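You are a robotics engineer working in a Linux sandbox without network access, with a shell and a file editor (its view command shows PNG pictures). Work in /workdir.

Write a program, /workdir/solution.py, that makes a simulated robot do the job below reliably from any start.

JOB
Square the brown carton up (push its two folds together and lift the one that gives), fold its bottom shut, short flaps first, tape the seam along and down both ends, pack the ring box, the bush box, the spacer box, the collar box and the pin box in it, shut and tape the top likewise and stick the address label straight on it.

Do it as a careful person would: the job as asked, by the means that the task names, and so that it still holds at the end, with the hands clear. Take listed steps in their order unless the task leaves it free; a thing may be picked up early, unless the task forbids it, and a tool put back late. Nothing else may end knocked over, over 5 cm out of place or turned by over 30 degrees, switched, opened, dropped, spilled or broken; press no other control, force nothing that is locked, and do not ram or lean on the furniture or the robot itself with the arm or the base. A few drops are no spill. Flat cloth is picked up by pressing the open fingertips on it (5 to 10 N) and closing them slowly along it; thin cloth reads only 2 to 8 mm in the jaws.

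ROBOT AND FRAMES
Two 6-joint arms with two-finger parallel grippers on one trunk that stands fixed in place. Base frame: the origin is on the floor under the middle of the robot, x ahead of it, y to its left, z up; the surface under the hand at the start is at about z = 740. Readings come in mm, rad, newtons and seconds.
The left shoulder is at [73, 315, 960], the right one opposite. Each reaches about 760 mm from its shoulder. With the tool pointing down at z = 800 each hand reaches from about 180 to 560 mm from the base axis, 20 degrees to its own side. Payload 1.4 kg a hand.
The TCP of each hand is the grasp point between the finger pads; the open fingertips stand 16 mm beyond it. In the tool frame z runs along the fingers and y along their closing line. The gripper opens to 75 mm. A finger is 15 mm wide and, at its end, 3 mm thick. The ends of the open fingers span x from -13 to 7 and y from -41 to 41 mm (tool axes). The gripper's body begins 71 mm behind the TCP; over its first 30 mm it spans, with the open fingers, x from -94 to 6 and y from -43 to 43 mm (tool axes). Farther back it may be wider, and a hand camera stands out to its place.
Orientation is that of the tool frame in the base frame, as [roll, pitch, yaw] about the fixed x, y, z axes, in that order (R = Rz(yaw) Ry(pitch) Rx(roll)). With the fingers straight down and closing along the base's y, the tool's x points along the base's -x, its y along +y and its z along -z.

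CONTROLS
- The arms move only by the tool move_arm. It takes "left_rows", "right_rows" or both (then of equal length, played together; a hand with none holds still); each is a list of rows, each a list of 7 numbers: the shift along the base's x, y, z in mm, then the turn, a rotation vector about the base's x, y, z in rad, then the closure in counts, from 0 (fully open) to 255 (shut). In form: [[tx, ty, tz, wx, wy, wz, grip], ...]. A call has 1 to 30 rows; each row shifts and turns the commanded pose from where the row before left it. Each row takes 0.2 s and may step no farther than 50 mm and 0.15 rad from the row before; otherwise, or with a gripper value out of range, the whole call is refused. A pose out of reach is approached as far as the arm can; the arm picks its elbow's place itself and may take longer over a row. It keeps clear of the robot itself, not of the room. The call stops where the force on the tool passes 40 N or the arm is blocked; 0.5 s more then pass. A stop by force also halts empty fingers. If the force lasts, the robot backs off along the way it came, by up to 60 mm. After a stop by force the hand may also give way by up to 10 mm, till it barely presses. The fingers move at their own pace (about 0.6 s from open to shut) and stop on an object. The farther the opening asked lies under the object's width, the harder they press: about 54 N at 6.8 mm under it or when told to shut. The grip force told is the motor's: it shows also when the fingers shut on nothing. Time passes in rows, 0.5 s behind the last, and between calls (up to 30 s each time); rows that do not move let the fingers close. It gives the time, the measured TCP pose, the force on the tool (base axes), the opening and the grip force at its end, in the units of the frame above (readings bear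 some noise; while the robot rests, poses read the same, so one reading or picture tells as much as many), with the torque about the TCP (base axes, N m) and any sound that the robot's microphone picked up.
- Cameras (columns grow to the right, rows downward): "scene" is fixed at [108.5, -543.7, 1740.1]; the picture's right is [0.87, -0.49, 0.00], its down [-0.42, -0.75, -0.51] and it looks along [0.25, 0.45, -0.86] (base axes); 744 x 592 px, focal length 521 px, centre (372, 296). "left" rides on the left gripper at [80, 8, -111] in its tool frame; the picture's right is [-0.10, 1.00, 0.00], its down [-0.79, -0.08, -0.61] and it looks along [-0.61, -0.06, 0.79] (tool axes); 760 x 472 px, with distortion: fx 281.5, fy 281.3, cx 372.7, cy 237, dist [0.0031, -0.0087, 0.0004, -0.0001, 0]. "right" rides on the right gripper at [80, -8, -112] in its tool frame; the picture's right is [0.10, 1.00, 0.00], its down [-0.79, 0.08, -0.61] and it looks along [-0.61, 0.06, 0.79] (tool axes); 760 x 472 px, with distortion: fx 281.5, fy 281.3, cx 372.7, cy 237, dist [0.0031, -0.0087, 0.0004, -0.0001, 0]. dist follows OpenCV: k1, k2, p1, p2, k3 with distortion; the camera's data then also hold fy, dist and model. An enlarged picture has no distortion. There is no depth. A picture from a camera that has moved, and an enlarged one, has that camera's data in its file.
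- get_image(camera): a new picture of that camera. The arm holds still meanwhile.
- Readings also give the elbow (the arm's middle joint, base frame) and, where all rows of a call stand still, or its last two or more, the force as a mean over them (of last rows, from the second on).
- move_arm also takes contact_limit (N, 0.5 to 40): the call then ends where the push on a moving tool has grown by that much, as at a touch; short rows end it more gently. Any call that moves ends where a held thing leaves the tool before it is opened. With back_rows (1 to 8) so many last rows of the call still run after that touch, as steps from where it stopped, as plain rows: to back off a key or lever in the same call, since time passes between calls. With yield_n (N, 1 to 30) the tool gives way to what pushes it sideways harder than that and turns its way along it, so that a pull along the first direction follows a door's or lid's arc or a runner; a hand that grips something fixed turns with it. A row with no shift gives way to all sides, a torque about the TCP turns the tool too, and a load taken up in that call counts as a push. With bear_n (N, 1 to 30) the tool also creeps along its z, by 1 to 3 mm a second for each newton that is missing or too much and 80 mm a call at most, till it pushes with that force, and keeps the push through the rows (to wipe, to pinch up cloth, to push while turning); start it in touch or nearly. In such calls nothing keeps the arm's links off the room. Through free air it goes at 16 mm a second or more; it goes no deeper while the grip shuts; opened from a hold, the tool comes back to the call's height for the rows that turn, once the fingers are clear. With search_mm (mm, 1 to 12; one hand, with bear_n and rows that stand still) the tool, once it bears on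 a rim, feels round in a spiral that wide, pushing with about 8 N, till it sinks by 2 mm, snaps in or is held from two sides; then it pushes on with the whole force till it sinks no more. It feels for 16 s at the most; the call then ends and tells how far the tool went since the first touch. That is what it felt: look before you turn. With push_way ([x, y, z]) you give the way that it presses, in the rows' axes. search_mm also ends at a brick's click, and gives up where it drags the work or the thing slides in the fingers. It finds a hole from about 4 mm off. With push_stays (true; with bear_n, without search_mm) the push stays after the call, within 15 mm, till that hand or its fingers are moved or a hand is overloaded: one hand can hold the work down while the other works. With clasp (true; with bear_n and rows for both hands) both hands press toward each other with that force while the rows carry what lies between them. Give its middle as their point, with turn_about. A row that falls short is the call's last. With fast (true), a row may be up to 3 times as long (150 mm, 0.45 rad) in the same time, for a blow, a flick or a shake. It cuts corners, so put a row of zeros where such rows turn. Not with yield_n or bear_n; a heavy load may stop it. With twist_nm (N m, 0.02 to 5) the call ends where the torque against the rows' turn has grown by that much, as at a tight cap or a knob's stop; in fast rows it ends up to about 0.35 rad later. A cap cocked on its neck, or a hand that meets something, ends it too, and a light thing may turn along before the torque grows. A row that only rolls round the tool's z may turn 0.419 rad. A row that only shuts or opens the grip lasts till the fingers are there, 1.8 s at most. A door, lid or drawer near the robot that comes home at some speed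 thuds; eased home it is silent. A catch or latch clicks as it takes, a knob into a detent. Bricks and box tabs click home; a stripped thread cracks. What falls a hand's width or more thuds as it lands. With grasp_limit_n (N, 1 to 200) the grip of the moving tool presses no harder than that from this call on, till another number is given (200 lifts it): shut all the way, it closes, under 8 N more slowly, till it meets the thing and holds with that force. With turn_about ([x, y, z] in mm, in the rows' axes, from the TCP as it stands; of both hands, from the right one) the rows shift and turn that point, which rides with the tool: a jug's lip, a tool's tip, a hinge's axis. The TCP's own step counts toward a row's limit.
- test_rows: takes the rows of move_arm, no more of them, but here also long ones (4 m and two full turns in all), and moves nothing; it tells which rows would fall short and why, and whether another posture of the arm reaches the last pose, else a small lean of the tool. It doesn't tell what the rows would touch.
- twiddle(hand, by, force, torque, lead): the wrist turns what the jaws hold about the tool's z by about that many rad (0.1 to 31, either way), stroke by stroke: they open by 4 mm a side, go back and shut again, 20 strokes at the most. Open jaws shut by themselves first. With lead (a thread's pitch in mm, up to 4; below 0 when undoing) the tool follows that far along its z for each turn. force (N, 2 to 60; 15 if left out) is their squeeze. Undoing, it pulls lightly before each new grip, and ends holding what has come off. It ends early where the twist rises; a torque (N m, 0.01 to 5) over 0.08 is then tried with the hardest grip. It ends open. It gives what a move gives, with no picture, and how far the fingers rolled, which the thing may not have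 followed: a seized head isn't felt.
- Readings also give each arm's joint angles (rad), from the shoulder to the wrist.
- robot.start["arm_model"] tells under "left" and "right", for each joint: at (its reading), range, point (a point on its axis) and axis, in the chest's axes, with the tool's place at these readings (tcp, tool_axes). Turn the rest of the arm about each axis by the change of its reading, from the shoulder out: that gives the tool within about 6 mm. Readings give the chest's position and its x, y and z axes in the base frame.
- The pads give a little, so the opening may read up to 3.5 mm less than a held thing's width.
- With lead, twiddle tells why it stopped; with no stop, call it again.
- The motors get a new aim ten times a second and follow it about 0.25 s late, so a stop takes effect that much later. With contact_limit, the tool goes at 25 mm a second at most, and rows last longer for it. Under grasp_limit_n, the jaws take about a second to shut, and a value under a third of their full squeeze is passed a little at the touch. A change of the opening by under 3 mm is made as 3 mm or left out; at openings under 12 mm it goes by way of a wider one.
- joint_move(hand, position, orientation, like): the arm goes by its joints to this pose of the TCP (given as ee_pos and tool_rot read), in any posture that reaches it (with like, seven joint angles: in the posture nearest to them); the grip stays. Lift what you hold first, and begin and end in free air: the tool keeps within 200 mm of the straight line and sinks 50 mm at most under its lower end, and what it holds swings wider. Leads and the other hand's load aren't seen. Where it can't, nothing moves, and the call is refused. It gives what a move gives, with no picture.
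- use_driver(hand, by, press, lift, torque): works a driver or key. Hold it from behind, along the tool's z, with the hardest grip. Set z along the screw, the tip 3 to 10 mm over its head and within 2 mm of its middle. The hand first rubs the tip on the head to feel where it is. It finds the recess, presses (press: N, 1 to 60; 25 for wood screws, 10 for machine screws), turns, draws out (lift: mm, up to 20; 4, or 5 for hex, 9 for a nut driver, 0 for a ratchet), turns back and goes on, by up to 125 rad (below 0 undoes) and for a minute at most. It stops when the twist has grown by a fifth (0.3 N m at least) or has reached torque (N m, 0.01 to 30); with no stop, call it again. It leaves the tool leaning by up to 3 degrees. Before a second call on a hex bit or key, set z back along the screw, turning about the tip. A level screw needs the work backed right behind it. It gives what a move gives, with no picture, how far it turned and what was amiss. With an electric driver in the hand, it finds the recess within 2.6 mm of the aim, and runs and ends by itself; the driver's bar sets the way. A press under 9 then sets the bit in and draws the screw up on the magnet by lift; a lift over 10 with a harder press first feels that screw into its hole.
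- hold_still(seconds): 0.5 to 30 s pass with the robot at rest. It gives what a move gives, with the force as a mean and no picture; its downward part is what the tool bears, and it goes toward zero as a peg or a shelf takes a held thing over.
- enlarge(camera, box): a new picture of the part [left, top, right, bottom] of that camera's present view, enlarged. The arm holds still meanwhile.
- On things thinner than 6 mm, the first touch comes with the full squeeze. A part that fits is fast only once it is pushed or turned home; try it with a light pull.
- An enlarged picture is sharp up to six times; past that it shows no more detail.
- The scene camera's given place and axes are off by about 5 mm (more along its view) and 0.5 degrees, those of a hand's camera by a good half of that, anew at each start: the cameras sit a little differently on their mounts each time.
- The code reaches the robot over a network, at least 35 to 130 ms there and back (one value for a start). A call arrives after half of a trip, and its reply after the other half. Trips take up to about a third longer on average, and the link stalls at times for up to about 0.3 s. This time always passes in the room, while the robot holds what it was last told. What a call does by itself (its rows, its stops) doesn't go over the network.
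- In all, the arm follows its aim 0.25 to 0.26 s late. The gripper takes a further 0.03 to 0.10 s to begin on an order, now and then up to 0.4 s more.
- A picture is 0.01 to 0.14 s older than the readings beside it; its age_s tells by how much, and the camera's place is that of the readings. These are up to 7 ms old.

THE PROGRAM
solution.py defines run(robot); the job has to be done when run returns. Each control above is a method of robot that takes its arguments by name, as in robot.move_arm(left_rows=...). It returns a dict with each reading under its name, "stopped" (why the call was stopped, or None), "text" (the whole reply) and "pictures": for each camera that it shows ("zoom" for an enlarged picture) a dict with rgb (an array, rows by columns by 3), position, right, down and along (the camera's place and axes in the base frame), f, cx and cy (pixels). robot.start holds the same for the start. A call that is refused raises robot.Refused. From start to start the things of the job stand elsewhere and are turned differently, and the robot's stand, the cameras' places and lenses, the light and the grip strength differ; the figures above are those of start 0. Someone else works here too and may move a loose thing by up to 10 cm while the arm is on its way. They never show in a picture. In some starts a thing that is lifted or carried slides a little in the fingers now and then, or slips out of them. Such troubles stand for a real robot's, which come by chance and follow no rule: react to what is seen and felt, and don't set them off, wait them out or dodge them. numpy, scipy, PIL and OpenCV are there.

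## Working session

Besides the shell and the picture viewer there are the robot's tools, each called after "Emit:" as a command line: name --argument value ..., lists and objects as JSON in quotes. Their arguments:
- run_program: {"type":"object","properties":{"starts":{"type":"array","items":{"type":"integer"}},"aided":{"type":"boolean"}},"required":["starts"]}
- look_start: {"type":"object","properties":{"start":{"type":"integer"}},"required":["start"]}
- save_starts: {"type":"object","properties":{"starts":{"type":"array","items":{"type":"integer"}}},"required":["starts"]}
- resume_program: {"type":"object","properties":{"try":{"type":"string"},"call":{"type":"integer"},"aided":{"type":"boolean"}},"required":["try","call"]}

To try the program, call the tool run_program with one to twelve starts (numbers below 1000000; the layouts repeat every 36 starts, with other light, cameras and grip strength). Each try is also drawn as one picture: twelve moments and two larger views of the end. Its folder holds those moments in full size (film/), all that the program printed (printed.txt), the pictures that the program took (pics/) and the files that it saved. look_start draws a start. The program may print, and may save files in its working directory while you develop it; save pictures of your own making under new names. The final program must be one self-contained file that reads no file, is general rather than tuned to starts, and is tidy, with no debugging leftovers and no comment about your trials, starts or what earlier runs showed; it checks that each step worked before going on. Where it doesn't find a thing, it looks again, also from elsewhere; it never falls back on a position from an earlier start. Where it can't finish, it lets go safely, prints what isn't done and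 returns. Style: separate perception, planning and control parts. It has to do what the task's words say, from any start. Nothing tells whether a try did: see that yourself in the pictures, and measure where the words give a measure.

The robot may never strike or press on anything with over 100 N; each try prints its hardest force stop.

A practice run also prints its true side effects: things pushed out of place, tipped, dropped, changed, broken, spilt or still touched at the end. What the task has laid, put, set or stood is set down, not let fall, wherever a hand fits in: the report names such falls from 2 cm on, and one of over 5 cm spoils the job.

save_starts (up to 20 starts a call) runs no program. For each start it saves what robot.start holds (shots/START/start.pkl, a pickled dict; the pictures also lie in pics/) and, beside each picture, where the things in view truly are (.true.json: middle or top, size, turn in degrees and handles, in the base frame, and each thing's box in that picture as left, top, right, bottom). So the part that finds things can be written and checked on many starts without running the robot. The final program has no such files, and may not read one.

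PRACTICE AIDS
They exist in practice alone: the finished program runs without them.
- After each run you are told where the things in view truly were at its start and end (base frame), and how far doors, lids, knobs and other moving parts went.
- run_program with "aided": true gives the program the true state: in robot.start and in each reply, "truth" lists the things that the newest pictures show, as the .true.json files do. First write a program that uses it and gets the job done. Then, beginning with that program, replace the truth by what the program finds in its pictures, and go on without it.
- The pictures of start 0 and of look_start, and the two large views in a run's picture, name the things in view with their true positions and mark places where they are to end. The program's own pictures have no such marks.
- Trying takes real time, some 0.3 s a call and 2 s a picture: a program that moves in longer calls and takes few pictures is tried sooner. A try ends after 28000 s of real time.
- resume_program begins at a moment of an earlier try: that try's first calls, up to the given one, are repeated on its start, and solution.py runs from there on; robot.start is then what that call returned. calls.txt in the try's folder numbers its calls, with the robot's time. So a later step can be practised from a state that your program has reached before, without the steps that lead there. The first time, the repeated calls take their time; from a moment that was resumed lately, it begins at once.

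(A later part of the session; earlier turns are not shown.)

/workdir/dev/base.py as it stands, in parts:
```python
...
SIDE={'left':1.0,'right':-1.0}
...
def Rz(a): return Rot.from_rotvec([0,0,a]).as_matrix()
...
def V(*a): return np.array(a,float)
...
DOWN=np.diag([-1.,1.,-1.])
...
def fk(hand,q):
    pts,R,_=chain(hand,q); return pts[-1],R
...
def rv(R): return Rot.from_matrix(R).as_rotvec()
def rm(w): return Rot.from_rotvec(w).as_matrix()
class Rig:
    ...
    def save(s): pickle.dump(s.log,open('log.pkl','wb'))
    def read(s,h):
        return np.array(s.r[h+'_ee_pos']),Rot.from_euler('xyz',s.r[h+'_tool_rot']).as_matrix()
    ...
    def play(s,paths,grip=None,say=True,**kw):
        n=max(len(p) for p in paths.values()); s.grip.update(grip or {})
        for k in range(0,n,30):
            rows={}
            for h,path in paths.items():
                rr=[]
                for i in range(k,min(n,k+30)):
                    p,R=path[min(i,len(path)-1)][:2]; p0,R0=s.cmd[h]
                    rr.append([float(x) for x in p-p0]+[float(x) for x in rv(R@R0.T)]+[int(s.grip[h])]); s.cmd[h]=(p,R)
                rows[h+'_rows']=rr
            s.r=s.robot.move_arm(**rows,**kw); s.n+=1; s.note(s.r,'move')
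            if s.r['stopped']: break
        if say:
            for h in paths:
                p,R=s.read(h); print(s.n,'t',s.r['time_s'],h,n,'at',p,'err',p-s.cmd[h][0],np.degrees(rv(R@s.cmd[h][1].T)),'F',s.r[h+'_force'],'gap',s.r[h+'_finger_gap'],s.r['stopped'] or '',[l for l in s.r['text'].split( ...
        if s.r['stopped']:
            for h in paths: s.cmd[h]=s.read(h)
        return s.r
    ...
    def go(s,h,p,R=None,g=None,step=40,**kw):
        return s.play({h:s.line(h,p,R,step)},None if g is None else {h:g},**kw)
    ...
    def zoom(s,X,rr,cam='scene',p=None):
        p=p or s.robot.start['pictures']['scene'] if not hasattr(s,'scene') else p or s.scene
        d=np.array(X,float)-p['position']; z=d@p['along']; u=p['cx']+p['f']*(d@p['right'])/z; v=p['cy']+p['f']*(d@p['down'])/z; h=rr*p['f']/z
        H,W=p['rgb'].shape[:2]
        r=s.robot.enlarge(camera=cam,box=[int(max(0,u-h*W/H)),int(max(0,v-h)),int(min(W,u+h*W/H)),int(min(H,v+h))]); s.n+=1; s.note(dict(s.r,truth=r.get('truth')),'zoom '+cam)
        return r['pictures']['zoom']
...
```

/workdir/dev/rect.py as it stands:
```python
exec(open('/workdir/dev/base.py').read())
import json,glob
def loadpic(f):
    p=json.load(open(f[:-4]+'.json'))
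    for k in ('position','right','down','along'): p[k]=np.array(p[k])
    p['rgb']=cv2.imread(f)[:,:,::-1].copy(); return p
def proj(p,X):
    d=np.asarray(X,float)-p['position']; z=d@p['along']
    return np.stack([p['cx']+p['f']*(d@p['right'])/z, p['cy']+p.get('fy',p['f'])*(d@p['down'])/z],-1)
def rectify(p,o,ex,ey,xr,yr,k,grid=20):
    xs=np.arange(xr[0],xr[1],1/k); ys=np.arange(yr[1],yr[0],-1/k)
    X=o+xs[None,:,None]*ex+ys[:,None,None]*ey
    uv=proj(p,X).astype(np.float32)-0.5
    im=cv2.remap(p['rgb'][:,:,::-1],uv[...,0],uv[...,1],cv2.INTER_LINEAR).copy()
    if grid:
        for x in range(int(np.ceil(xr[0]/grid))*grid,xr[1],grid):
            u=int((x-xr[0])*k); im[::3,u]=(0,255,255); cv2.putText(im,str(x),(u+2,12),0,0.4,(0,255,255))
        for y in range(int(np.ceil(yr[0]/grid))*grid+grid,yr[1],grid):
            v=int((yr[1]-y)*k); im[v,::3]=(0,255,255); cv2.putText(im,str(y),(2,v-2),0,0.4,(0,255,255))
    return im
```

View /workdir/view/m.png

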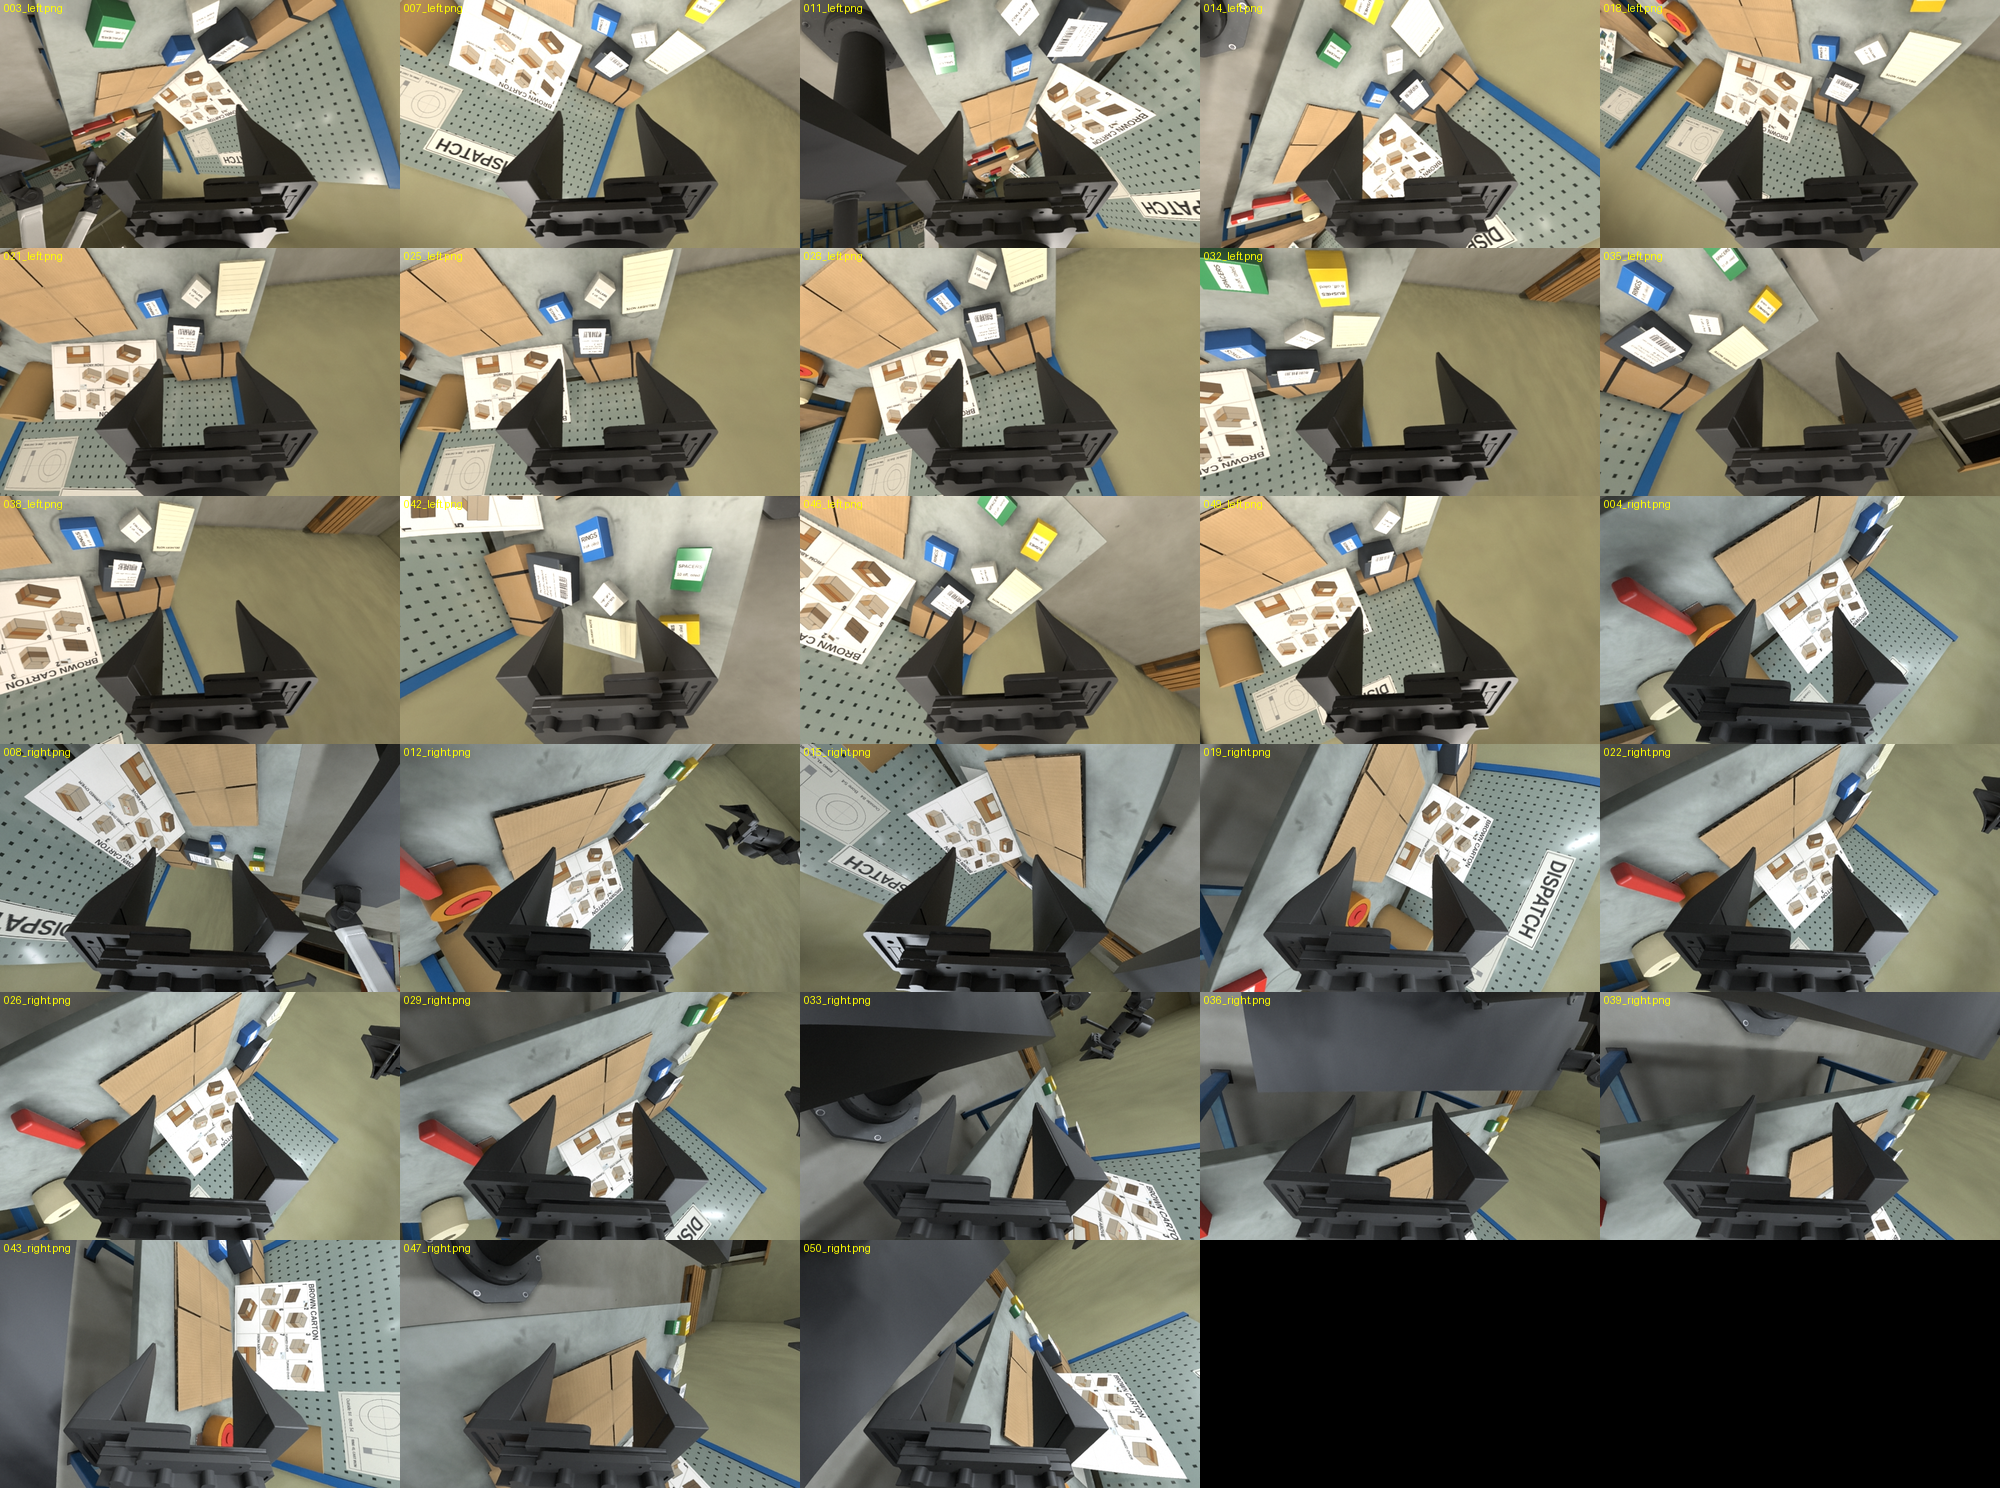

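```bash
cd /workdir; python3 - <<'E'
import pickle
L=pickle.load(open('runs/006_start6/log.pkl','rb'))
for e in L:
    if e['n'] in (18,22,25): print(e['n'],e['r']['text'],list(e['r'].keys()),'\n')
E
```

```text
18 time_s: 21.3
left_ee_pos: [391.9, 365.5, 1072.1]
left_tool_rot: [-3.124, 0.392, -3.126]
left_force: [-6.5, -0.5, -6.0]
left_moment: [-0.1, 0.01, 0.01]
left_finger_gap: 75.0
left_grasp_force: 0.1
left_joint angles: [-0.216, 0.124, 0.0, 1.323, 1.312, 1.478, -0.187]
left_elbow: [112.1, 311.2, 1222.1]
right_ee_pos: [253.2, -217.6, 945.1]
right_tool_rot: [2.272, 0.297, 2.668]
right_force: [-1.5, 6.6, -2.4]
right_moment: [-0.17, 0.21, -0.3]
right_finger_gap: 75.0
right_grasp_force: 0.1
right_joint angles: [-0.241, -0.63, 0.0, 2.635, 0.609, 0.796, 0.312]
right_elbow: [-72.0, -268.2, 1172.9]
right hand out of reach, approached as far as the arm can: row 6 (row 6: the arm would meet the robot's body; short by 7.0 mm and 0.122 rad)
left joints allow a turn about the tool's z of: [1.92, -2.269]
right joints allow a turn about the tool's z of: [1.92, 0.0]
chest position: [-0.0, -0.0, 960.0]
chest axes: [[1.0, 0.0, 0.0], [0.0, 1.0, 0.0], [0.0, 0.0, 1.0]] ['stopped', 'text', 'time_s', 'left_ee_pos', 'left_tool_rot', 'left_force', 'left_moment', 'left_finger_gap', 'left_grasp_force', 'left_joint angles', 'left_elbow', 'right_ee_pos', 'right_tool_rot', 'right_force', 'right_moment', 'right_finger_gap', 'right_grasp_force', 'right_joint angles', 'right_elbow', 'right hand out of reach, approached as far as the arm can', "left joints allow a turn about the tool's z of", "right joints allow a turn about the tool's z of", 'chest position', 'chest axes', 'truth'] 

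22 time_s: 22.3
left_ee_pos: [401.6, 357.5, 1048.7]
left_tool_rot: [3.129, 0.408, 3.055]
left_force: [6.9, 1.1, 3.9]
left_moment: [-0.02, 0.08, 0.02]
left_finger_gap: 75.0
left_grasp_force: 0.1
left_joint angles: [-0.18, 0.108, 0.0, 1.443, 1.192, 1.478, -0.246]
left_elbow: [107.9, 308.9, 1221.9]
right_ee_pos: [253.5, -218.6, 945.3]
right_tool_rot: [2.274, 0.304, 2.67]
right_force: [1.2, 5.2, -1.8]
right_moment: [-0.11, 0.17, -0.15]
right_finger_gap: 75.0
right_grasp_force: 0.1
right_joint angles: [-0.244, -0.63, 0.0, 2.634, 0.613, 0.796, 0.304]
right_elbow: [-72.0, -267.0, 1173.1]
right hand out of reach, approached as far as the arm can: row 1 (row 1: the arm would meet the robot's body; short by 22.0 mm and 0.105 rad)
left joints allow a turn about the tool's z of: [1.745, -2.443]
right joints allow a turn about the tool's z of: [1.92, 0.0]
chest position: [-0.0, -0.0, 960.0]
chest axes: [[1.0, 0.0, 0.0], [0.0, 1.0, 0.0], [0.0, 0.0, 1.0]] ['stopped', 'text', 'time_s', 'left_ee_pos', 'left_tool_rot', 'left_force', 'left_moment', 'left_finger_gap', 'left_grasp_force', 'left_joint angles', 'left_elbow', 'right_ee_pos', 'right_tool_rot', 'right_force', 'right_moment', 'right_finger_gap', 'right_grasp_force', 'right_joint angles', 'right_elbow', 'right hand out of reach, approached as far as the arm can', "left joints allow a turn about the tool's z of", "right joints allow a turn about the tool's z of", 'chest position', 'chest axes', 'truth'] 

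25 time_s: 23.4
left_ee_pos: [443.9, 366.9, 1094.9]
left_tool_rot: [3.016, 0.377, 2.873]
left_force: [-6.0, -0.3, -5.2]
left_moment: [-0.1, -0.06, 0.02]
left_finger_gap: 75.0
left_grasp_force: 0.0
left_joint angles: [-0.143, 0.377, 0.0, 0.904, 1.466, 1.539, -0.382]
left_elbow: [176.1, 317.0, 1204.9]
left hand out of reach, approached as far as the arm can: row 2 (row 2: joint 4 at its end (1 is at the shoulder); short by 7.0 mm and 0.035 rad)
right_ee_pos: [252.9, -199.0, 933.0]
right_tool_rot: [2.443, 0.192, 2.823]
right_force: [-3.2, 0.9, -3.6]
right_moment: [0.0, -0.1, 0.11]
right_finger_gap: 75.0
right_grasp_force: 0.1
right_joint angles: [-0.037, -0.454, 0.0, 2.517, 0.679, 0.956, 0.342]
right_elbow: [-35.9, -296.1, 1196.9]
left joints allow a turn about the tool's z of: [1.571, -2.618]
right joints allow a turn about the tool's z of: [1.745, -2.618]
chest position: [-0.0, -0.0, 960.0]
chest axes: [[1.0, 0.0, 0.0], [0.0, 1.0, 0.0], [0.0, 0.0, 1.0]] ['stopped', 'text', 'time_s', 'left_ee_pos', 'left_tool_rot', 'left_force', 'left_moment', 'left_finger_gap', 'left_grasp_force', 'left_joint angles', 'left_elbow', 'left hand out of reach, approached as far as the arm can', 'right_ee_pos', 'right_tool_rot', 'right_force', 'right_moment', 'right_finger_gap', 'right_grasp_force', 'right_joint angles', 'right_elbow', "left joints allow a turn about the tool's z of", "right joints allow a turn about the tool's z of", 'chest position', 'chest axes', 'truth'] 
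```

```bash
cd /workdir; cat > dev/ba.py <<'E'
exec(open('/workdir/dev/rect.py').read())
import sys
from scipy.optimize import least_squares
from scipy.sparse import lil_matrix
run=sys.argv[1]
L=pickle.load(open(run+'/log.pkl','rb'))
ent=[e for e in L if e['what'].startswith('pic')]
fs=sorted(f for f in glob.glob(run+'/pics/*.png') if '/000_' not in f)
views=[]
for e,f in zip(ent,fs):
    cam=e['what'][4:]; assert cam in f
    p=loadpic(f); p['cam']=cam; p['f_']=f
    if cam!='scene': p['q']=np.array(e['r'][cam+'_joint angles'])[[0,1,3,4,5,6]]; p['F']=e['r'][cam+'_force']
    elif any(v['cam']=='scene' for v in views): continue
    views.append(p)
for cam in SIDE:
    p=loadpic(run+f'/pics/000_{cam}.png'); p['cam']=cam; p['f_']='0'; p['q']=np.array(L[0]['r'][cam+'_joint angles'])[[0,1,3,4,5,6]]; views.append(p)
sift=cv2.SIFT_create(4000,contrastThreshold=0.012)
def und(p,uv):
    K=np.array([[p['f'],0,p['cx']],[0,p.get('fy',p['f']),p['cy']],[0,0,1]])
    return cv2.undistortPoints(uv.reshape(-1,1,2).astype(np.float64),K,np.array(p.get('dist',[0]*5),float)).reshape(-1,2)
for p in views:
    g=cv2.cvtColor(p['rgb'],cv2.COLOR_RGB2GRAY); m=np.full(g.shape,255,np.uint8)
    if p['cam']!='scene': cv2.fillPoly(m,[np.array([[130,472],[130,330],[290,185],[460,185],[620,330],[620,472]])],0)
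    k,d=sift.detectAndCompute(g,m); p['uv']=np.array([x.pt for x in k])+0.25; p['d']=np.sqrt(d/(d.sum(1,keepdims=True)+1e-9)).astype(np.float32); p['xy']=und(p,p['uv'])
    p['R']=np.c_[p['right'],p['down'],p['along']]
    u,_,vt=np.linalg.svd(p['R']); p['R']=u@vt
bf=cv2.BFMatcher(); pairs=[]
for i,a in enumerate(views):
    for j in range(i+1,len(views)):
        b=views[j]
        mm=[m for m,n in bf.knnMatch(a['d'],b['d'],k=2) if m.distance<0.72*n.distance]
        if len(mm)<12: continue
        ia=np.array([m.queryIdx for m in mm]); ib=np.array([m.trainIdx for m in mm])
        E,inl=cv2.findEssentialMat(a['xy'][ia],b['xy'][ib],np.eye(3),cv2.RANSAC,0.999,1.0/281)
        if inl is None or inl.sum()<12: continue
        inl=inl.ravel()>0; pairs.append((i,j,ia[inl],ib[inl]))
print(len(pairs),'pairs')
par={}
def find(x):
    while par.setdefault(x,x)!=x: par[x]=par[par[x]]; x=par[x]
    return x
for i,j,ia,ib in pairs:
    for x,y in zip(ia,ib): par[find((i,x))]=find((j,y))
tr={}
for x in list(par): tr.setdefault(find(x),[]).append(x)
tr=[t for t in tr.values() if len(t)>=3 and len({v for v,_ in t})==len(t)]
print(len(tr),'tracks')
for p in views: del p['rgb'],p['d']
pickle.dump((views,tr),open(run+'/tracks.pkl','wb'))
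E
cat > dev/ba2.py <<'E'
exec(open('/workdir/dev/rect.py').read())
import sys
from scipy.optimize import least_squares
np.set_printoptions(precision=2)
run=sys.argv[1]
views,tr=pickle.load(open(run+'/tracks.pkl','rb'))
vi=np.array([v for t in tr for v,_ in t]); ti=np.array([k for k,t in enumerate(tr) for _ in t]); xy=np.array([views[v]['xy'][x] for t in tr for v,x in t])
ray=np.c_[xy,np.ones(len(xy))]; ray/=np.linalg.norm(ray,axis=1,keepdims=True)
W=np.ones(len(vi))
def resid(Rs,Cs):
    d=np.einsum('nij,nj->ni',Rs[vi],ray); c=Cs[vi]
    P=(np.eye(3)-d[:,:,None]*d[:,None,:])*W[:,None,None]
    A=np.zeros((len(tr),3,3)); b=np.zeros((len(tr),3)); np.add.at(A,ti,P); np.add.at(b,ti,np.einsum('nij,nj->ni',P,c))
    X=np.linalg.solve(A+1e-7*np.eye(3),b[...,None])[...,0]
    e=X[ti]-c; dist=np.linalg.norm(e,axis=1,keepdims=True)
    return np.cross(e/dist,d)*281,X,dist[:,0]
for p in views:
    if p['cam']!='scene':
        t,R=fk(p['cam'],p['q']); p['mR']=R.T@p['R']; p['mt']=R.T@(p['position']-t)
def poses(x,free):
    Rs=[];Cs=[]
    for k,p in enumerate(views):
        if p['cam']=='scene': Rs.append(rm(x[24:27])@p['R']); Cs.append(p['position']+x[27:30]*100); continue
        o=0 if p['cam']=='left' else 12
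        dq=x[o:o+6]+(x[30+6*k:36+6*k] if free else 0)
        t,R=fk(p['cam'],p['q']+dq); Rs.append(R@rm(x[o+6:o+9])@p['mR']); Cs.append(t+R@(p['mt']+x[o+9:o+12]*100))
    return np.array(Rs),np.array(Cs)
pri=np.r_[[1/.05]*6,[1/.005]*3,[1/.03]*3]; pri=np.r_[pri,pri,[1/.009]*3,[1/.05]*3]*0.5
x=np.zeros(30)
for free,sc in ((0,8),(0,4),(1,3),(1,1),(1,.6),(1,.5)):
    if free and len(x)==30: x=np.r_[x,np.zeros(6*len(views))]; pri=np.r_[pri,[0.5/.01]*6*len(views)]
    for _ in range(4):
        r,X,dist=resid(*poses(x,free)); e=np.linalg.norm(r,axis=1); w=1/(1+(e/sc)**2); W=w*(500/np.maximum(dist,200))**2+1e-6
    f=lambda x: np.r_[(resid(*poses(x,free))[0]*np.sqrt(w)[:,None]).ravel(),x*pri]
    x=least_squares(f,x,max_nfev=4).x
    r,X,dist=resid(*poses(x,free)); print(free,np.percentile(np.linalg.norm(r,axis=1),[25,50,75,90]))
    print(np.degrees(x[:9]),x[9:12]*100,np.degrees(x[12:21]),x[21:24]*100,np.degrees(x[24:27]),x[27:30]*100)
Rs,Cs=poses(x,1)
for cam in SIDE:
  for k,p in enumerate(views):
    if p['cam']==cam:
        o=0 if cam=='left' else 12; dq=x[o:o+6]+x[30+6*k:36+6*k]
        print(cam,(vi==k).sum(),np.round(np.degrees(p['q'])),'dq',np.degrees(dq),'tcp',fk(cam,p['q']+dq)[0]-fk(cam,p['q'])[0],'rot %.1f'%deg(np.linalg.norm(rv(Rs[k]@p['R'].T))))
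pickle.dump((x,Rs,Cs,X),open(run+'/ba.pkl','wb'))
E
time python3 dev/ba.py runs/006_start6; time python3 dev/ba2.py runs/006_start6
```

```text
261 pairs
804 tracks
0 [0.46 0.81 1.34 2.26]
[ 0.19  0.07  2.44 -2.15 -0.77 -1.24 -0.1   0.32  0.2 ] [ 1.35 -1.37 -4.45] [-0.06  0.5   0.56 -0.59  0.16 -3.05 -0.05 -0.21  0.2 ] [3.02 1.2  4.01] [-0.16  0.29 -0.5 ] [-1.34 -0.19 -6.71]
0 [0.43 0.75 1.26 2.07]
[ 0.07  0.33  2.32 -2.2  -0.74 -1.29  0.03  0.43  0.27] [ 0.65 -0.22 -4.62] [-0.02  0.8   0.25 -0.34  0.32 -3.02  0.09 -0.02  0.13] [1.84 2.18 1.21] [-0.26  0.5  -0.47] [ 3.19  2.47 -1.53]
1 [0.13 0.25 0.48 0.96]
[ 0.07  1.05  0.13 -0.52 -0.54 -1.77 -0.1   0.23  0.07] [ 1.47 -2.65 -2.1 ] [-0.09  0.67  0.37 -0.48  0.26 -2.82 -0.03 -0.01 -0.04] [-0.96  1.02  2.56] [-0.16  0.37 -0.62] [1.25 0.87 0.68]
1 [0.11 0.22 0.43 0.88]
[ 0.17  1.01 -0.19 -0.34 -0.52 -1.61 -0.05  0.16  0.06] [ 1.24 -2.42 -1.15] [-0.27  0.58  0.2  -0.41  0.08 -3.05  0.06  0.03 -0.05] [-1.9   0.94  3.79] [-0.17  0.3  -0.55] [1.46 0.37 1.86]
1 [0.1 0.2 0.4 0.9]
[ 0.16  0.97 -0.31 -0.26 -0.5  -1.56 -0.02  0.13  0.06] [ 1.18 -2.14 -0.84] [-0.34  0.61  0.2  -0.53 -0.04 -3.18  0.06  0.09 -0.05] [-2.16  0.89  4.56] [-0.17  0.26 -0.49] [1.59 0.42 1.2 ]
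1 [0.1  0.19 0.38 0.92]
[ 0.14  0.95 -0.28 -0.25 -0.52 -1.55 -0.03  0.14  0.06] [ 1.16 -2.04 -0.63] [-0.34  0.66  0.22 -0.6  -0.01 -3.18  0.06  0.09 -0.05] [-2.21  0.95  4.76] [-0.15  0.26 -0.45] [ 1.19 -0.25  1.55]
left 50 [-44.  -7. 133.  35.  34. -89.] dq [ 0.02  0.9  -0.18 -0.16 -0.13 -1.45] tcp [ 1.66  1.07 -2.48] rot 1.1
left 282 [ -5. -26.  99.  67.  81.  28.] dq [ 0.15  0.81 -0.18 -0.2  -0.45 -1.76] tcp [ 2.58 -0.49 -1.94] rot 2.0
left 66 [ -22.    1.  107.   61.   59. -105.] dq [ 0.15  0.96 -0.44 -0.31 -0.27 -1.54] tcp [ 4.69 -0.15 -2.05] rot 1.6
left 74 [  1. -21. 110.  60.  98. -45.] dq [ 0.07  1.08 -0.34 -0.25 -0.5  -1.66] tcp [ 4.59 -0.94 -2.06] rot 2.0
left 256 [-19.  -8.  91.  75.  58.  -6.] dq [ 0.42  0.81 -0.2  -0.27 -0.29 -1.59] tcp [ 3.28 -0.62 -2.44] rot 2.0
left 260 [-12.   7.  76.  75.  85. -11.] dq [-0.05  0.88 -0.28 -0.15 -0.53 -1.57] tcp [ 3.26  0.64 -3.31] rot 1.7
left 213 [-10.   6.  83.  68.  85. -14.] dq [-0.09  0.96 -0.29  0.2  -0.45 -1.3 ] tcp [ 1.72  0.53 -4.11] rot 1.6
left 175 [ -8.  22.  52.  84.  88. -22.] dq [ 0.01  0.96 -0.42 -0.92 -0.67 -1.27] tcp [ 7.35 -0.09 -3.32] rot 1.5
left 62 [-25. -25. 142.  23. 101.  -6.] dq [ 0.4   1.01 -0.06 -0.36 -0.74 -1.44] tcp [ 2.76 -1.94 -3.46] rot 2.2
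left 103 [-22.   0.  90.  85. 101.  39.] dq [ 0.02  1.07 -0.51 -0.56 -0.78 -1.96] tcp [ 4.71  0.56 -2.37] rot 2.2
left 207 [ 11.  -1.  77.  82. 125.  24.] dq [ 0.1   0.98 -0.31 -0.02 -0.8  -1.36] tcp [ 2.92 -2.39 -3.75] rot 2.1
left 74 [-17.   1. 119.  34.  70.  73.] dq [ 0.41  1.08 -0.33 -0.09 -0.34 -1.76] tcp [ 0.52 -2.95 -4.38] rot 2.2
left 182 [-15.   5.  86.  75.  86.  25.] dq [-0.    1.   -0.33 -0.18 -0.63 -1.52] tcp [ 2.73 -0.   -3.33] rot 1.8
left 182 [ 36. -33. 118.  63. 130.  23.] dq [ 0.28  0.86 -0.08 -0.07 -0.49 -1.43] tcp [ 0.9  -2.31 -2.41] rot 2.3
left 48 [-43.   5.  98.  78.  91. -43.] dq [ 0.14  0.95 -0.31 -0.39 -0.78 -1.73] tcp [ 4.52  1.59 -3.49] rot 2.1
right 108 [-23. -15. 141.  31.  43.   7.] dq [-0.26  0.81  0.1  -0.45 -0.   -3.2 ] tcp [ 0.43 -3.06 -4.75] rot 2.8
right 154 [ 14.  -9.  92.  65.  74. -47.] dq [-0.48  0.64  0.2  -0.5   0.16 -2.93] tcp [ 5.65 -3.27 -3.09] rot 2.6
right 57 [-21.  -9. 144.  33.  36. -18.] dq [-0.24  0.35  0.25 -0.41  0.09 -3.1 ] tcp [ 0.37 -2.59 -3.81] rot 2.9
right 112 [  1. -54. 162.  13.  76. -56.] dq [-0.63  0.81  0.19 -0.54 -0.02 -2.96] tcp [ 1.95 -3.93 -1.51] rot 2.7
right 155 [ -7. -44. 158.  22.  52.  62.] dq [-0.11  0.62  0.13 -0.42  0.26 -3.47] tcp [-0.12 -1.92 -4.51] rot 3.3
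right 104 [-14. -36. 151.  35.  46.  18.] dq [-0.38  0.72  0.25 -0.53 -0.05 -3.  ] tcp [ 0.79 -2.89 -4.23] rot 2.5
right 105 [-14. -36. 151.  35.  46.  17.] dq [-0.26  0.66  0.25 -0.55  0.02 -2.98] tcp [ 0.74 -2.62 -4.16] rot 2.6
right 70 [ -2. -26. 144.  39.  55.  20.] dq [-0.57  0.45  0.45 -0.78 -0.19 -3.27] tcp [ 1.01 -3.43 -4.27] rot 2.8
right 28 [-34.  61. 106.  86.  55. -35.] dq [ 0.02  0.52  0.15 -0.59  0.11 -3.52] tcp [-3.06 -0.37 -5.1 ] rot 3.5
right 18 [-32.  19. 128.  66.  70. -44.] dq [-0.5   0.93  0.11 -0.7  -0.17 -3.03] tcp [-0.2  -2.46 -5.05] rot 2.6
right 17 [-29.  25. 125.  56.  65. -37.] dq [-0.41  0.7   0.17 -0.71 -0.03 -3.12] tcp [-0.59 -2.94 -5.02] rot 2.8
right 216 [-18. -34. 175.   6.  35.  77.] dq [-0.46  0.83  0.16 -0.67 -0.   -3.21] tcp [-0.98 -1.22 -3.44] rot 2.8
right 0 [  1.  37. 105.  61.  45.  -2.] dq [-0.34  0.66  0.22 -0.6  -0.01 -3.18] tcp [-0.52 -3.25 -5.94] rot 2.8
right 43 [-42.  55. 117.  86.  45. -32.] dq [ 0.05  0.44  0.4  -0.91 -0.2  -3.54] tcp [-3.14  1.42 -5.  ] rot 3.7
right 30 [-23.   6. 104.  70.  91. -23.] dq [-0.5   0.79  0.22 -0.67 -0.16 -3.27] tcp [ 0.66 -4.73 -4.64] rot 2.9
real	0m16.475s
user	0m17.532s
sys	0m1.018s

real	0m17.793s
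user	0m21.537s
sys	0m0.412s
```

```bash
cd /workdir; python3 dev/ba.py runs/006_start13; python3 dev/ba2.py runs/006_start13 | tail -32; cat > dev/t3.py <<'E'
exec(open('/workdir/dev/rect.py').read())
out=[]
for s,z in ((6,852),(24,852),(9,852),(0,852)):
    p=loadpic(f'/workdir/shots/{s}/pics/000_scene.png')
    out.append(rectify(p,V(0,0,z),V(0,-1,0),V(1,0,0),(-600,600),(-250,400),0.8,50))
cv2.imwrite('/workdir/view/m.png',np.vstack([np.hstack(out[:2]),np.hstack(out[2:])]))
E
python3 dev/t3.py
```

```text
282 pairs
1022 tracks
1 [0.1  0.19 0.4  1.07]
[ 0.49  0.29 -0.11  1.12  0.37  1.68  0.19  0.03 -0.07] [ 3.46  2.71 -4.72] [-0.87  0.    0.13  1.19 -1.94 -1.8   0.02 -0.07 -0.02] [-1.39  0.09 -0.69] [-0.24  0.37 -0.37] [ 3.51 -5.11 -5.84]
left 66 [-44.  -7. 133.  36.  34. -89.] dq [0.4  0.66 0.05 1.35 0.8  2.02] tcp [-4.92 -4.95 -6.54] rot 4.0
left 427 [ -5. -26.  99.  66.  81.  26.] dq [0.7  0.23 0.11 0.69 0.17 0.34] tcp [-2.19 -2.94 -2.96] rot 1.1
left 110 [ -22.    1.  107.   61.   59. -105.] dq [ 0.09  0.39 -0.06  1.31  0.56  2.19] tcp [-6.64 -1.14 -3.82] rot 3.5
left 113 [  1. -21. 110.  61.  98. -45.] dq [0.24 0.24 0.   1.25 0.36 1.43] tcp [-4.98 -0.74 -3.13] rot 1.9
left 365 [-19.  -8.  92.  74.  58.  -6.] dq [ 0.66  0.11 -0.27  1.35  0.53  1.51] tcp [-4.14 -4.19 -0.23] rot 2.2
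left 349 [-12.   8.  74.  75.  85. -11.] dq [ 0.22  0.23 -0.09  1.18  0.23  1.49] tcp [-3.97 -2.69 -1.86] rot 2.0
left 301 [-11.   7.  82.  69.  85. -14.] dq [ 0.15  0.33 -0.36  2.39  0.35  2.11] tcp [-8.37 -3.1  -2.06] rot 3.3
left 240 [ -8.  22.  51.  84.  88. -22.] dq [ 0.21  0.35 -0.57 -0.39  0.05  1.97] tcp [ 3.41 -2.22  0.64] rot 1.9
left 118 [-25. -25. 142.  23. 101.  -6.] dq [0.84 0.3  0.13 1.08 0.2  1.74] tcp [-1.83 -6.03 -4.49] rot 1.7
left 156 [-21.  -1.  91.  87. 101.  40.] dq [ 0.53  0.26 -0.28  0.69  0.16  1.44] tcp [ 0.12 -2.74  0.23] rot 1.0
left 277 [ 12.  -1.  78.  83. 125.  25.] dq [ 0.43  0.33  0.07  1.21 -0.    2.09] tcp [-2.95 -2.7  -3.13] rot 1.4
left 101 [-20.   2. 123.  30.  65.  77.] dq [ 0.76  0.29 -0.06  1.2   0.99  1.32] tcp [-2.62 -3.52 -4.14] rot 2.0
left 296 [-19.   5.  87.  76.  82.  27.] dq [ 0.47  0.26 -0.29  1.18  0.38  1.81] tcp [-2.32 -3.53 -0.14] rot 1.9
left 262 [ 32. -33. 118.  63. 125.  27.] dq [ 0.82  0.33 -0.01  1.29  0.35  1.88] tcp [-3.52 -1.26 -2.65] rot 1.0
left 38 [  0.  -6. 109.  77.  90.   0.] dq [ 0.76  0.03 -0.05  1.1   0.45  1.97] tcp [-4.38 -2.75  0.94] rot 1.7
right 171 [-23. -15. 141.  30.  43.   8.] dq [-0.76  0.09  0.11  1.33 -1.93 -1.76] tcp [-4.22  1.69  1.52] rot 1.7
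right 110 [ 14. -10.  92.  65.  74. -46.] dq [-1.21  0.01  0.07  0.98 -2.14 -1.34] tcp [-2.82 -1.76 -1.41] rot 1.7
right 43 [-21.  -9. 144.  33.  36. -18.] dq [-0.75  0.06  0.19  1.27 -1.91 -1.88] tcp [-3.42  1.64  2.35] rot 1.8
right 48 [  2. -53. 162.  12.  77. -55.] dq [-1.14  0.31  0.26  1.09 -2.05 -1.33] tcp [-3.26  0.39 -6.19] rot 1.8
right 210 [ -7. -44. 158.  22.  53.  62.] dq [-0.73 -0.08  0.13  1.25 -1.66 -2.28] tcp [-5.3   0.64 -1.53] rot 1.7
right 125 [-13. -36. 152.  35.  46.  18.] dq [-0.96  0.21  0.07  1.41 -1.97 -1.71] tcp [-4.55  1.26  0.66] rot 1.6
right 140 [-15. -36. 152.  35.  46.  17.] dq [-0.59 -0.2   0.22  1.32 -1.76 -1.4 ] tcp [-5.03  2.35  0.79] rot 1.5
right 102 [ -3. -26. 144.  39.  55.  20.] dq [-1.18 -0.07  0.09  1.23 -2.43 -2.07] tcp [-4.29  0.52  2.27] rot 2.0
right 36 [-35.  61. 106.  86.  55. -34.] dq [-0.4  -0.1   0.3   1.09 -1.87 -1.97] tcp [2.38 1.87 4.72] rot 2.7
right 24 [-32.  13. 131.  63.  73. -44.] dq [-0.91  0.03 -0.04  1.31 -2.35 -1.75] tcp [-0.37  4.87  3.23] rot 3.0
right 28 [-28.  19. 129.  52.  68. -36.] dq [-1.12 -0.06  0.25  1.07 -1.9  -2.03] tcp [-2.64  2.48  2.49] rot 2.5
right 204 [-11. -53. 174.  16.  43.  91.] dq [-1.07 -0.36  0.29  0.98 -2.01 -2.08] tcp [-4.59  0.82  0.14] rot 1.5
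right 15 [  2.  30. 110.  56.  43.   7.] dq [-0.85  0.07 -0.33  0.9  -1.72 -1.32] tcp [ 1.81 -1.26  4.74] rot 2.0
right 78 [-43.  49. 122.  84.  43. -26.] dq [-0.47 -0.17  0.21  1.43 -1.91 -2.34] tcp [ 3.36 -0.1   5.56] rot 2.8
right 29 [49. 27. 77. 77. 89. 48.] dq [-0.9   0.25  0.21  1.18 -1.55 -1.87] tcp [-2.56 -6.11 -0.68] rot 2.4
```

View /workdir/view/m.png

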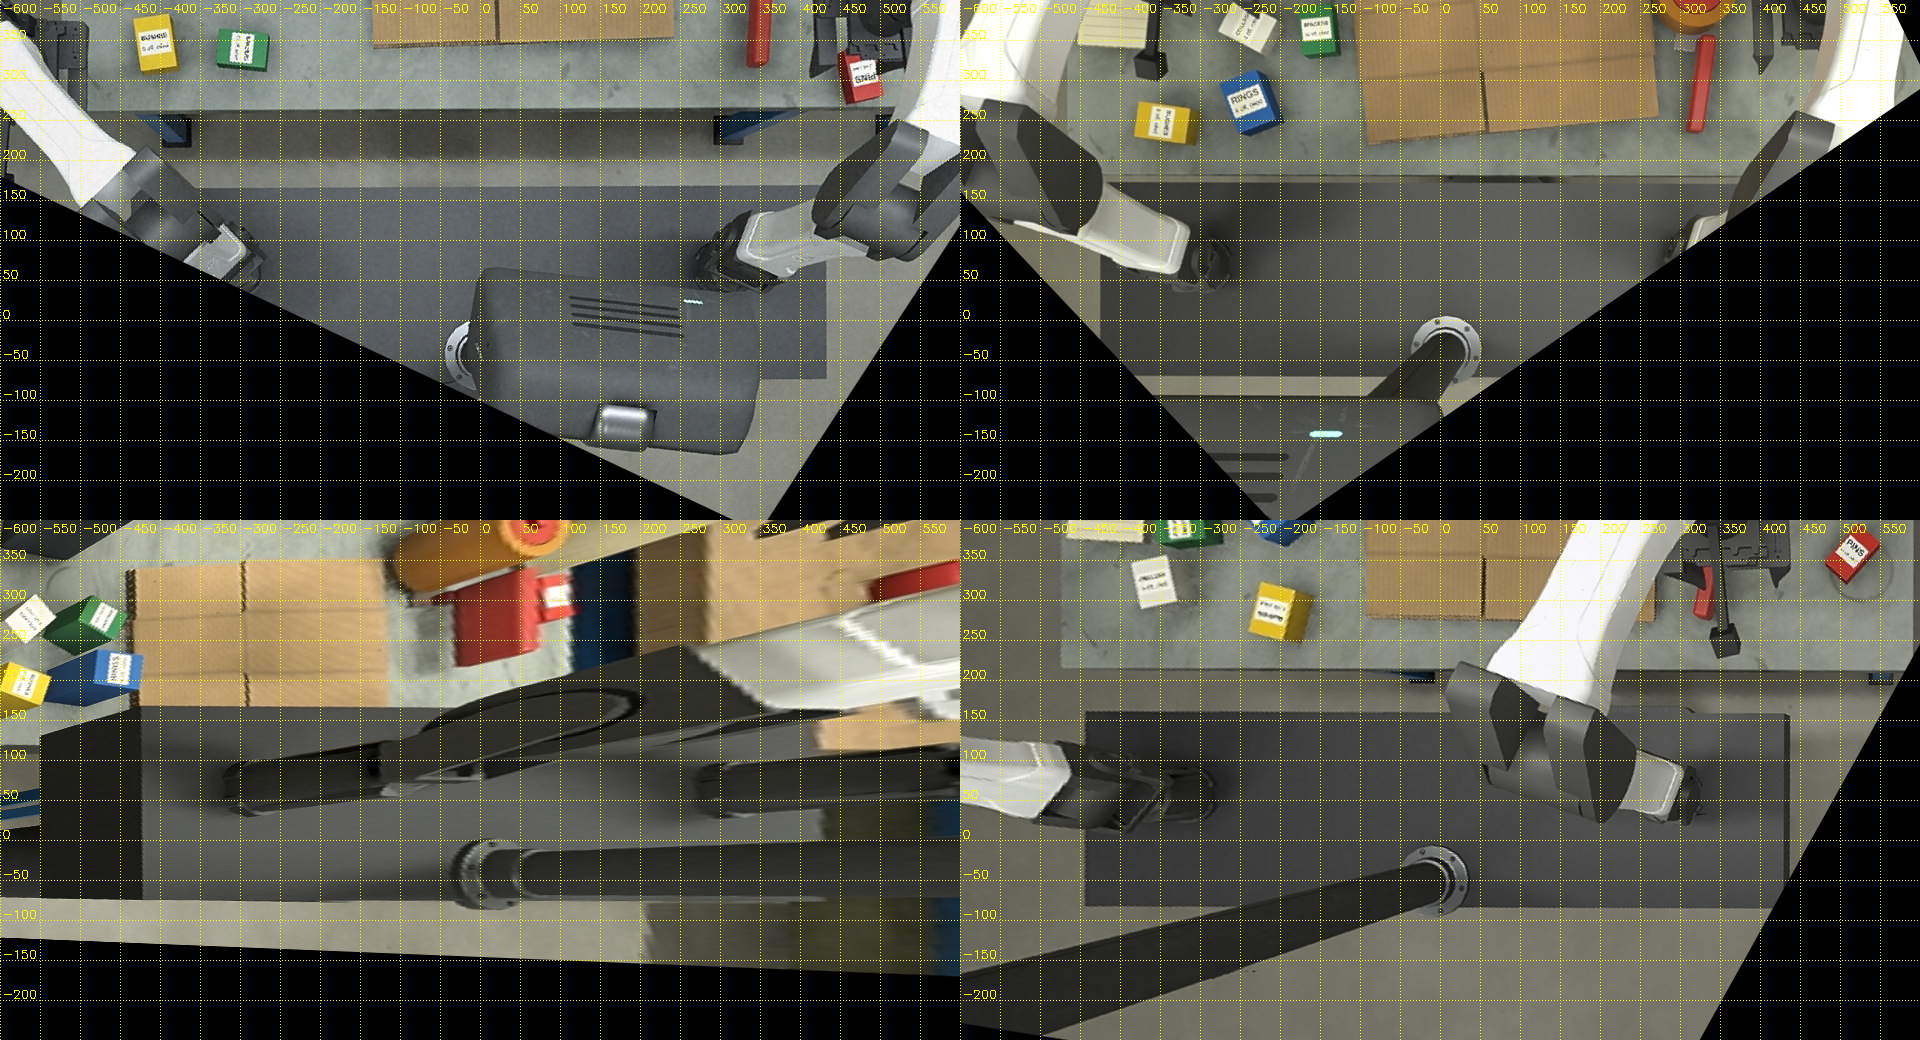

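```bash
cd /workdir; python3 - <<'E'
s=open('dev/base.py').read()
s=s.replace("""            if s.r['stopped']: break
""","""            short=[l for l in s.r['text'].split('\\n') if 'out of reach' in l]
            if short: print('  !! SHORT',short); s.r['stopped']=s.r['stopped'] or 'short'
            if s.r['stopped']: break
""")
open('dev/base.py','w').write(s)
E
cat > dev/e4.py <<'E'
def run(robot):
    g=Rig(robot); sc=robot.start['pictures']['scene']
    P=V(380,300,930); d=P-sc['position']; az=math.atan2(d[1],d[0]); print(deg(az))
    for yaw,gr in ((az+math.pi/2,0),(az+math.pi/2,255),(az,255),(az,0)):
        g.go('left',P,Rz(yaw)@DOWN,gr); g.play({'left':[g.cmd['left']]*3})
        g.zoom(P+V(0,0,110),170)
    g.save()
E
cat dev/base.py dev/e4.py > solution.py
```

```text
(no output)
```

Emit:
run_program --starts '[9]'

```text
start 9: the program ran to its end; ended at 13 s after 12 calls; force stops 0; side effects: none; picture: runs/007_start9/film.png
truly, at the start (base frame, mm): brown carton middle [343.0, 55.0, 742.0], turned -89.0 degrees; ring box middle [276.0, 280.0, 760.0], turned -7.0 degrees; brown carton inside top [298.0, 54.0, 828.0], turned -89.0 degrees; bush box middle [257.0, 414.0, 757.0], turned 160.0 degrees; spacer box middle [367.0, 281.0, 755.0], turned 151.0 degrees; collar box middle [361.0, 401.0, 756.0], turned 41.0 degrees; pin box middle [408.0, -464.0, 754.0], turned 99.0 degrees; address label middle [527.0, 333.0, 815.0], turned -100.0 degrees; brown carton front bottom flap middle [249.0, 53.0, 742.0], turned to 0.0 degrees (shut 90.0, open 0.0); brown carton left bottom flap middle [252.0, 88.0, 749.0], turned to 0.0 degrees (shut 90.0, open 0.0); brown carton left wall middle [342.0, 90.0, 749.0], turned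 to 2.0 degrees (shut 90.0, open 0.0); brown carton back bottom flap middle [253.0, -117.0, 752.0], turned to 0.0 degrees (shut 90.0, open 0.0); brown carton back wall middle [347.0, -115.0, 752.0], turned to 178.0 degrees (shut 90.0, open 0.0); brown carton left top flap middle [432.0, 92.0, 749.0], turned to 0.0 degrees (shut 90.0, open 0.0); label feeder middle [552.0, 328.0, 777.0], turned -100.0 degrees; brown carton front top flap middle [437.0, 57.0, 742.0], turned to 0.0 degrees (shut 90.0, open 0.0)
truly, at the end (base frame, mm): brown carton middle [343.0, 55.0, 742.0], turned -89.0 degrees; ring box middle [276.0, 280.0, 760.0], turned -7.0 degrees; brown carton inside top [298.0, 54.0, 828.0], turned -89.0 degrees; bush box middle [257.0, 414.0, 757.0], turned 160.0 degrees; spacer box middle [367.0, 281.0, 755.0], turned 151.0 degrees; collar box middle [361.0, 401.0, 756.0], turned 41.0 degrees; pin box middle [408.0, -464.0, 754.0], turned 99.0 degrees; address label middle [527.0, 333.0, 815.0], turned -100.0 degrees; brown carton front bottom flap middle [249.0, 53.0, 742.0], turned to 0.0 degrees (shut 90.0, open 0.0); brown carton left bottom flap middle [252.0, 88.0, 749.0], turned to 0.0 degrees (shut 90.0, open 0.0); label feeder middle [552.0, 328.0, 777.0], turned -100.0 degrees; brown carton left wall middle [342.0, 90.0, 749.0], turned to 2.0 degrees (shut 90.0, open 0.0); brown carton back bottom flap middle [253.0, -117.0, 752.0], turned to 0.0 degrees (shut 90.0, open 0.0); brown carton back wall middle [347.0, -115.0, 752.0], turned to 178.0 degrees (shut 90.0, open 0.0); brown carton left top flap middle [432.0, 92.0, 749.0], turned to 0.0 degrees (shut 90.0, open 0.0); brown carton front top flap middle [437.0, 57.0, 742.0], turned to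 0.0 degrees (shut 90.0, open 0.0)
truly, parts that move: brown carton front bottom flap turns from 90 (shut) to 0 (open) degrees: 0 at the start, 0 to 0 on the way, 0 at the end; brown carton left bottom flap turns from 90 (shut) to 0 (open) degrees: 0 at the start, 0 to 0 on the way, 0 at the end; brown carton left wall turns from 90 (shut) to 0 (open) degrees: 2 at the start, 2 to 2 on the way, 2 at the end; brown carton back bottom flap turns from 90 (shut) to 0 (open) degrees: 0 at the start, 0 to 0 on the way, 0 at the end; brown carton back wall turns from 90 (shut) to 0 (open) degrees: 178 at the start, 178 to 178 on the way, 178 at the end; brown carton left top flap turns from 90 (shut) to 0 (open) degrees: 0 at the start, 0 to 0 on the way, 0 at the end; brown carton front top flap turns from 90 (shut) to 0 (open) degrees: 0 at the start, 0 to 0 on the way, 0 at the end
-63.85531026184066
1 t 1.4 left 4 at [370.2 300.6 930.7] err [-9.8  0.6  0.7] [ 0.4  1.2 -2.6] F [-6.8, -1.5, -1.7] gap 74.9  
2 t 2.6 left 3 at [372.5 299.8 930.2] err [-7.5 -0.2  0.2] [ 0.4  0.8 -1.1] F [-7.7, -0.7, -2.2] gap 74.9  
4 t 4.0 left 1 at [373.7 299.7 931. ] err [-6.3 -0.3  1. ] [ 0.5  0.5 -0.7] F [-7.6, -0.6, -1.8] gap 0.0  
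5 t 5.2 left 3 at [373.9 299.8 931. ] err [-6.1 -0.2  1. ] [ 0.5  0.5 -0.7] F [-7.1, -1.1, -1.6] gap 0.0  
7 t 8.8 left 13 at [379.  302.8 926.6] err [-1.   2.8 -3.4] [0.5 1.1 1.7] F [6.5, 0.4, 1.7] gap 0.0  
8 t 10.0 left 3 at [379.5 303.  926.5] err [-0.5  3.  -3.5] [0.5 1.1 0.9] F [6.5, 0.0, 1.8] gap 0.0  
10 t 11.3 left 1 at [380.2 303.  926.7] err [ 0.2  3.  -3.3] [0.4 0.9 0.9] F [7.8, -0.5, 1.5] gap 74.9  
11 t 12.6 left 3 at [380.1 302.9 926.7] err [ 0.1  2.9 -3.3] [0.4 0.9 0.9] F [7.7, -0.8, 1.2] gap 74.9
```

```bash
cd /workdir; cat > dev/t4.py <<'E'
exec(open('/workdir/dev/rect.py').read())
run=sorted(glob.glob('/workdir/runs/007*'))[0]
L=[e for e in pickle.load(open(run+'/log.pkl','rb')) if e['what'].startswith('zoom')]
out=[]
for k,(e,f) in enumerate(zip(L,sorted(glob.glob(run+'/pics/*zoom.png')))):
    p=loadpic(f); t=np.array(e['r']['left_ee_pos']); R=Rot.from_euler('xyz',e['r']['left_tool_rot']).as_matrix()
    im=rectify(p,t-(R[:,0]*30 if k>1 else 0),R[:,0] if k<2 else R[:,1],-R[:,2],(-170,150),(-30,290),3)
    out.append(np.clip(im.astype(float)*1.6,0,255).astype(np.uint8))
cv2.imwrite('/workdir/view/m.png',np.vstack([np.hstack(out[:2]),np.hstack(out[2:])]))
E
python3 dev/t4.py
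```

```text
(no output)
```

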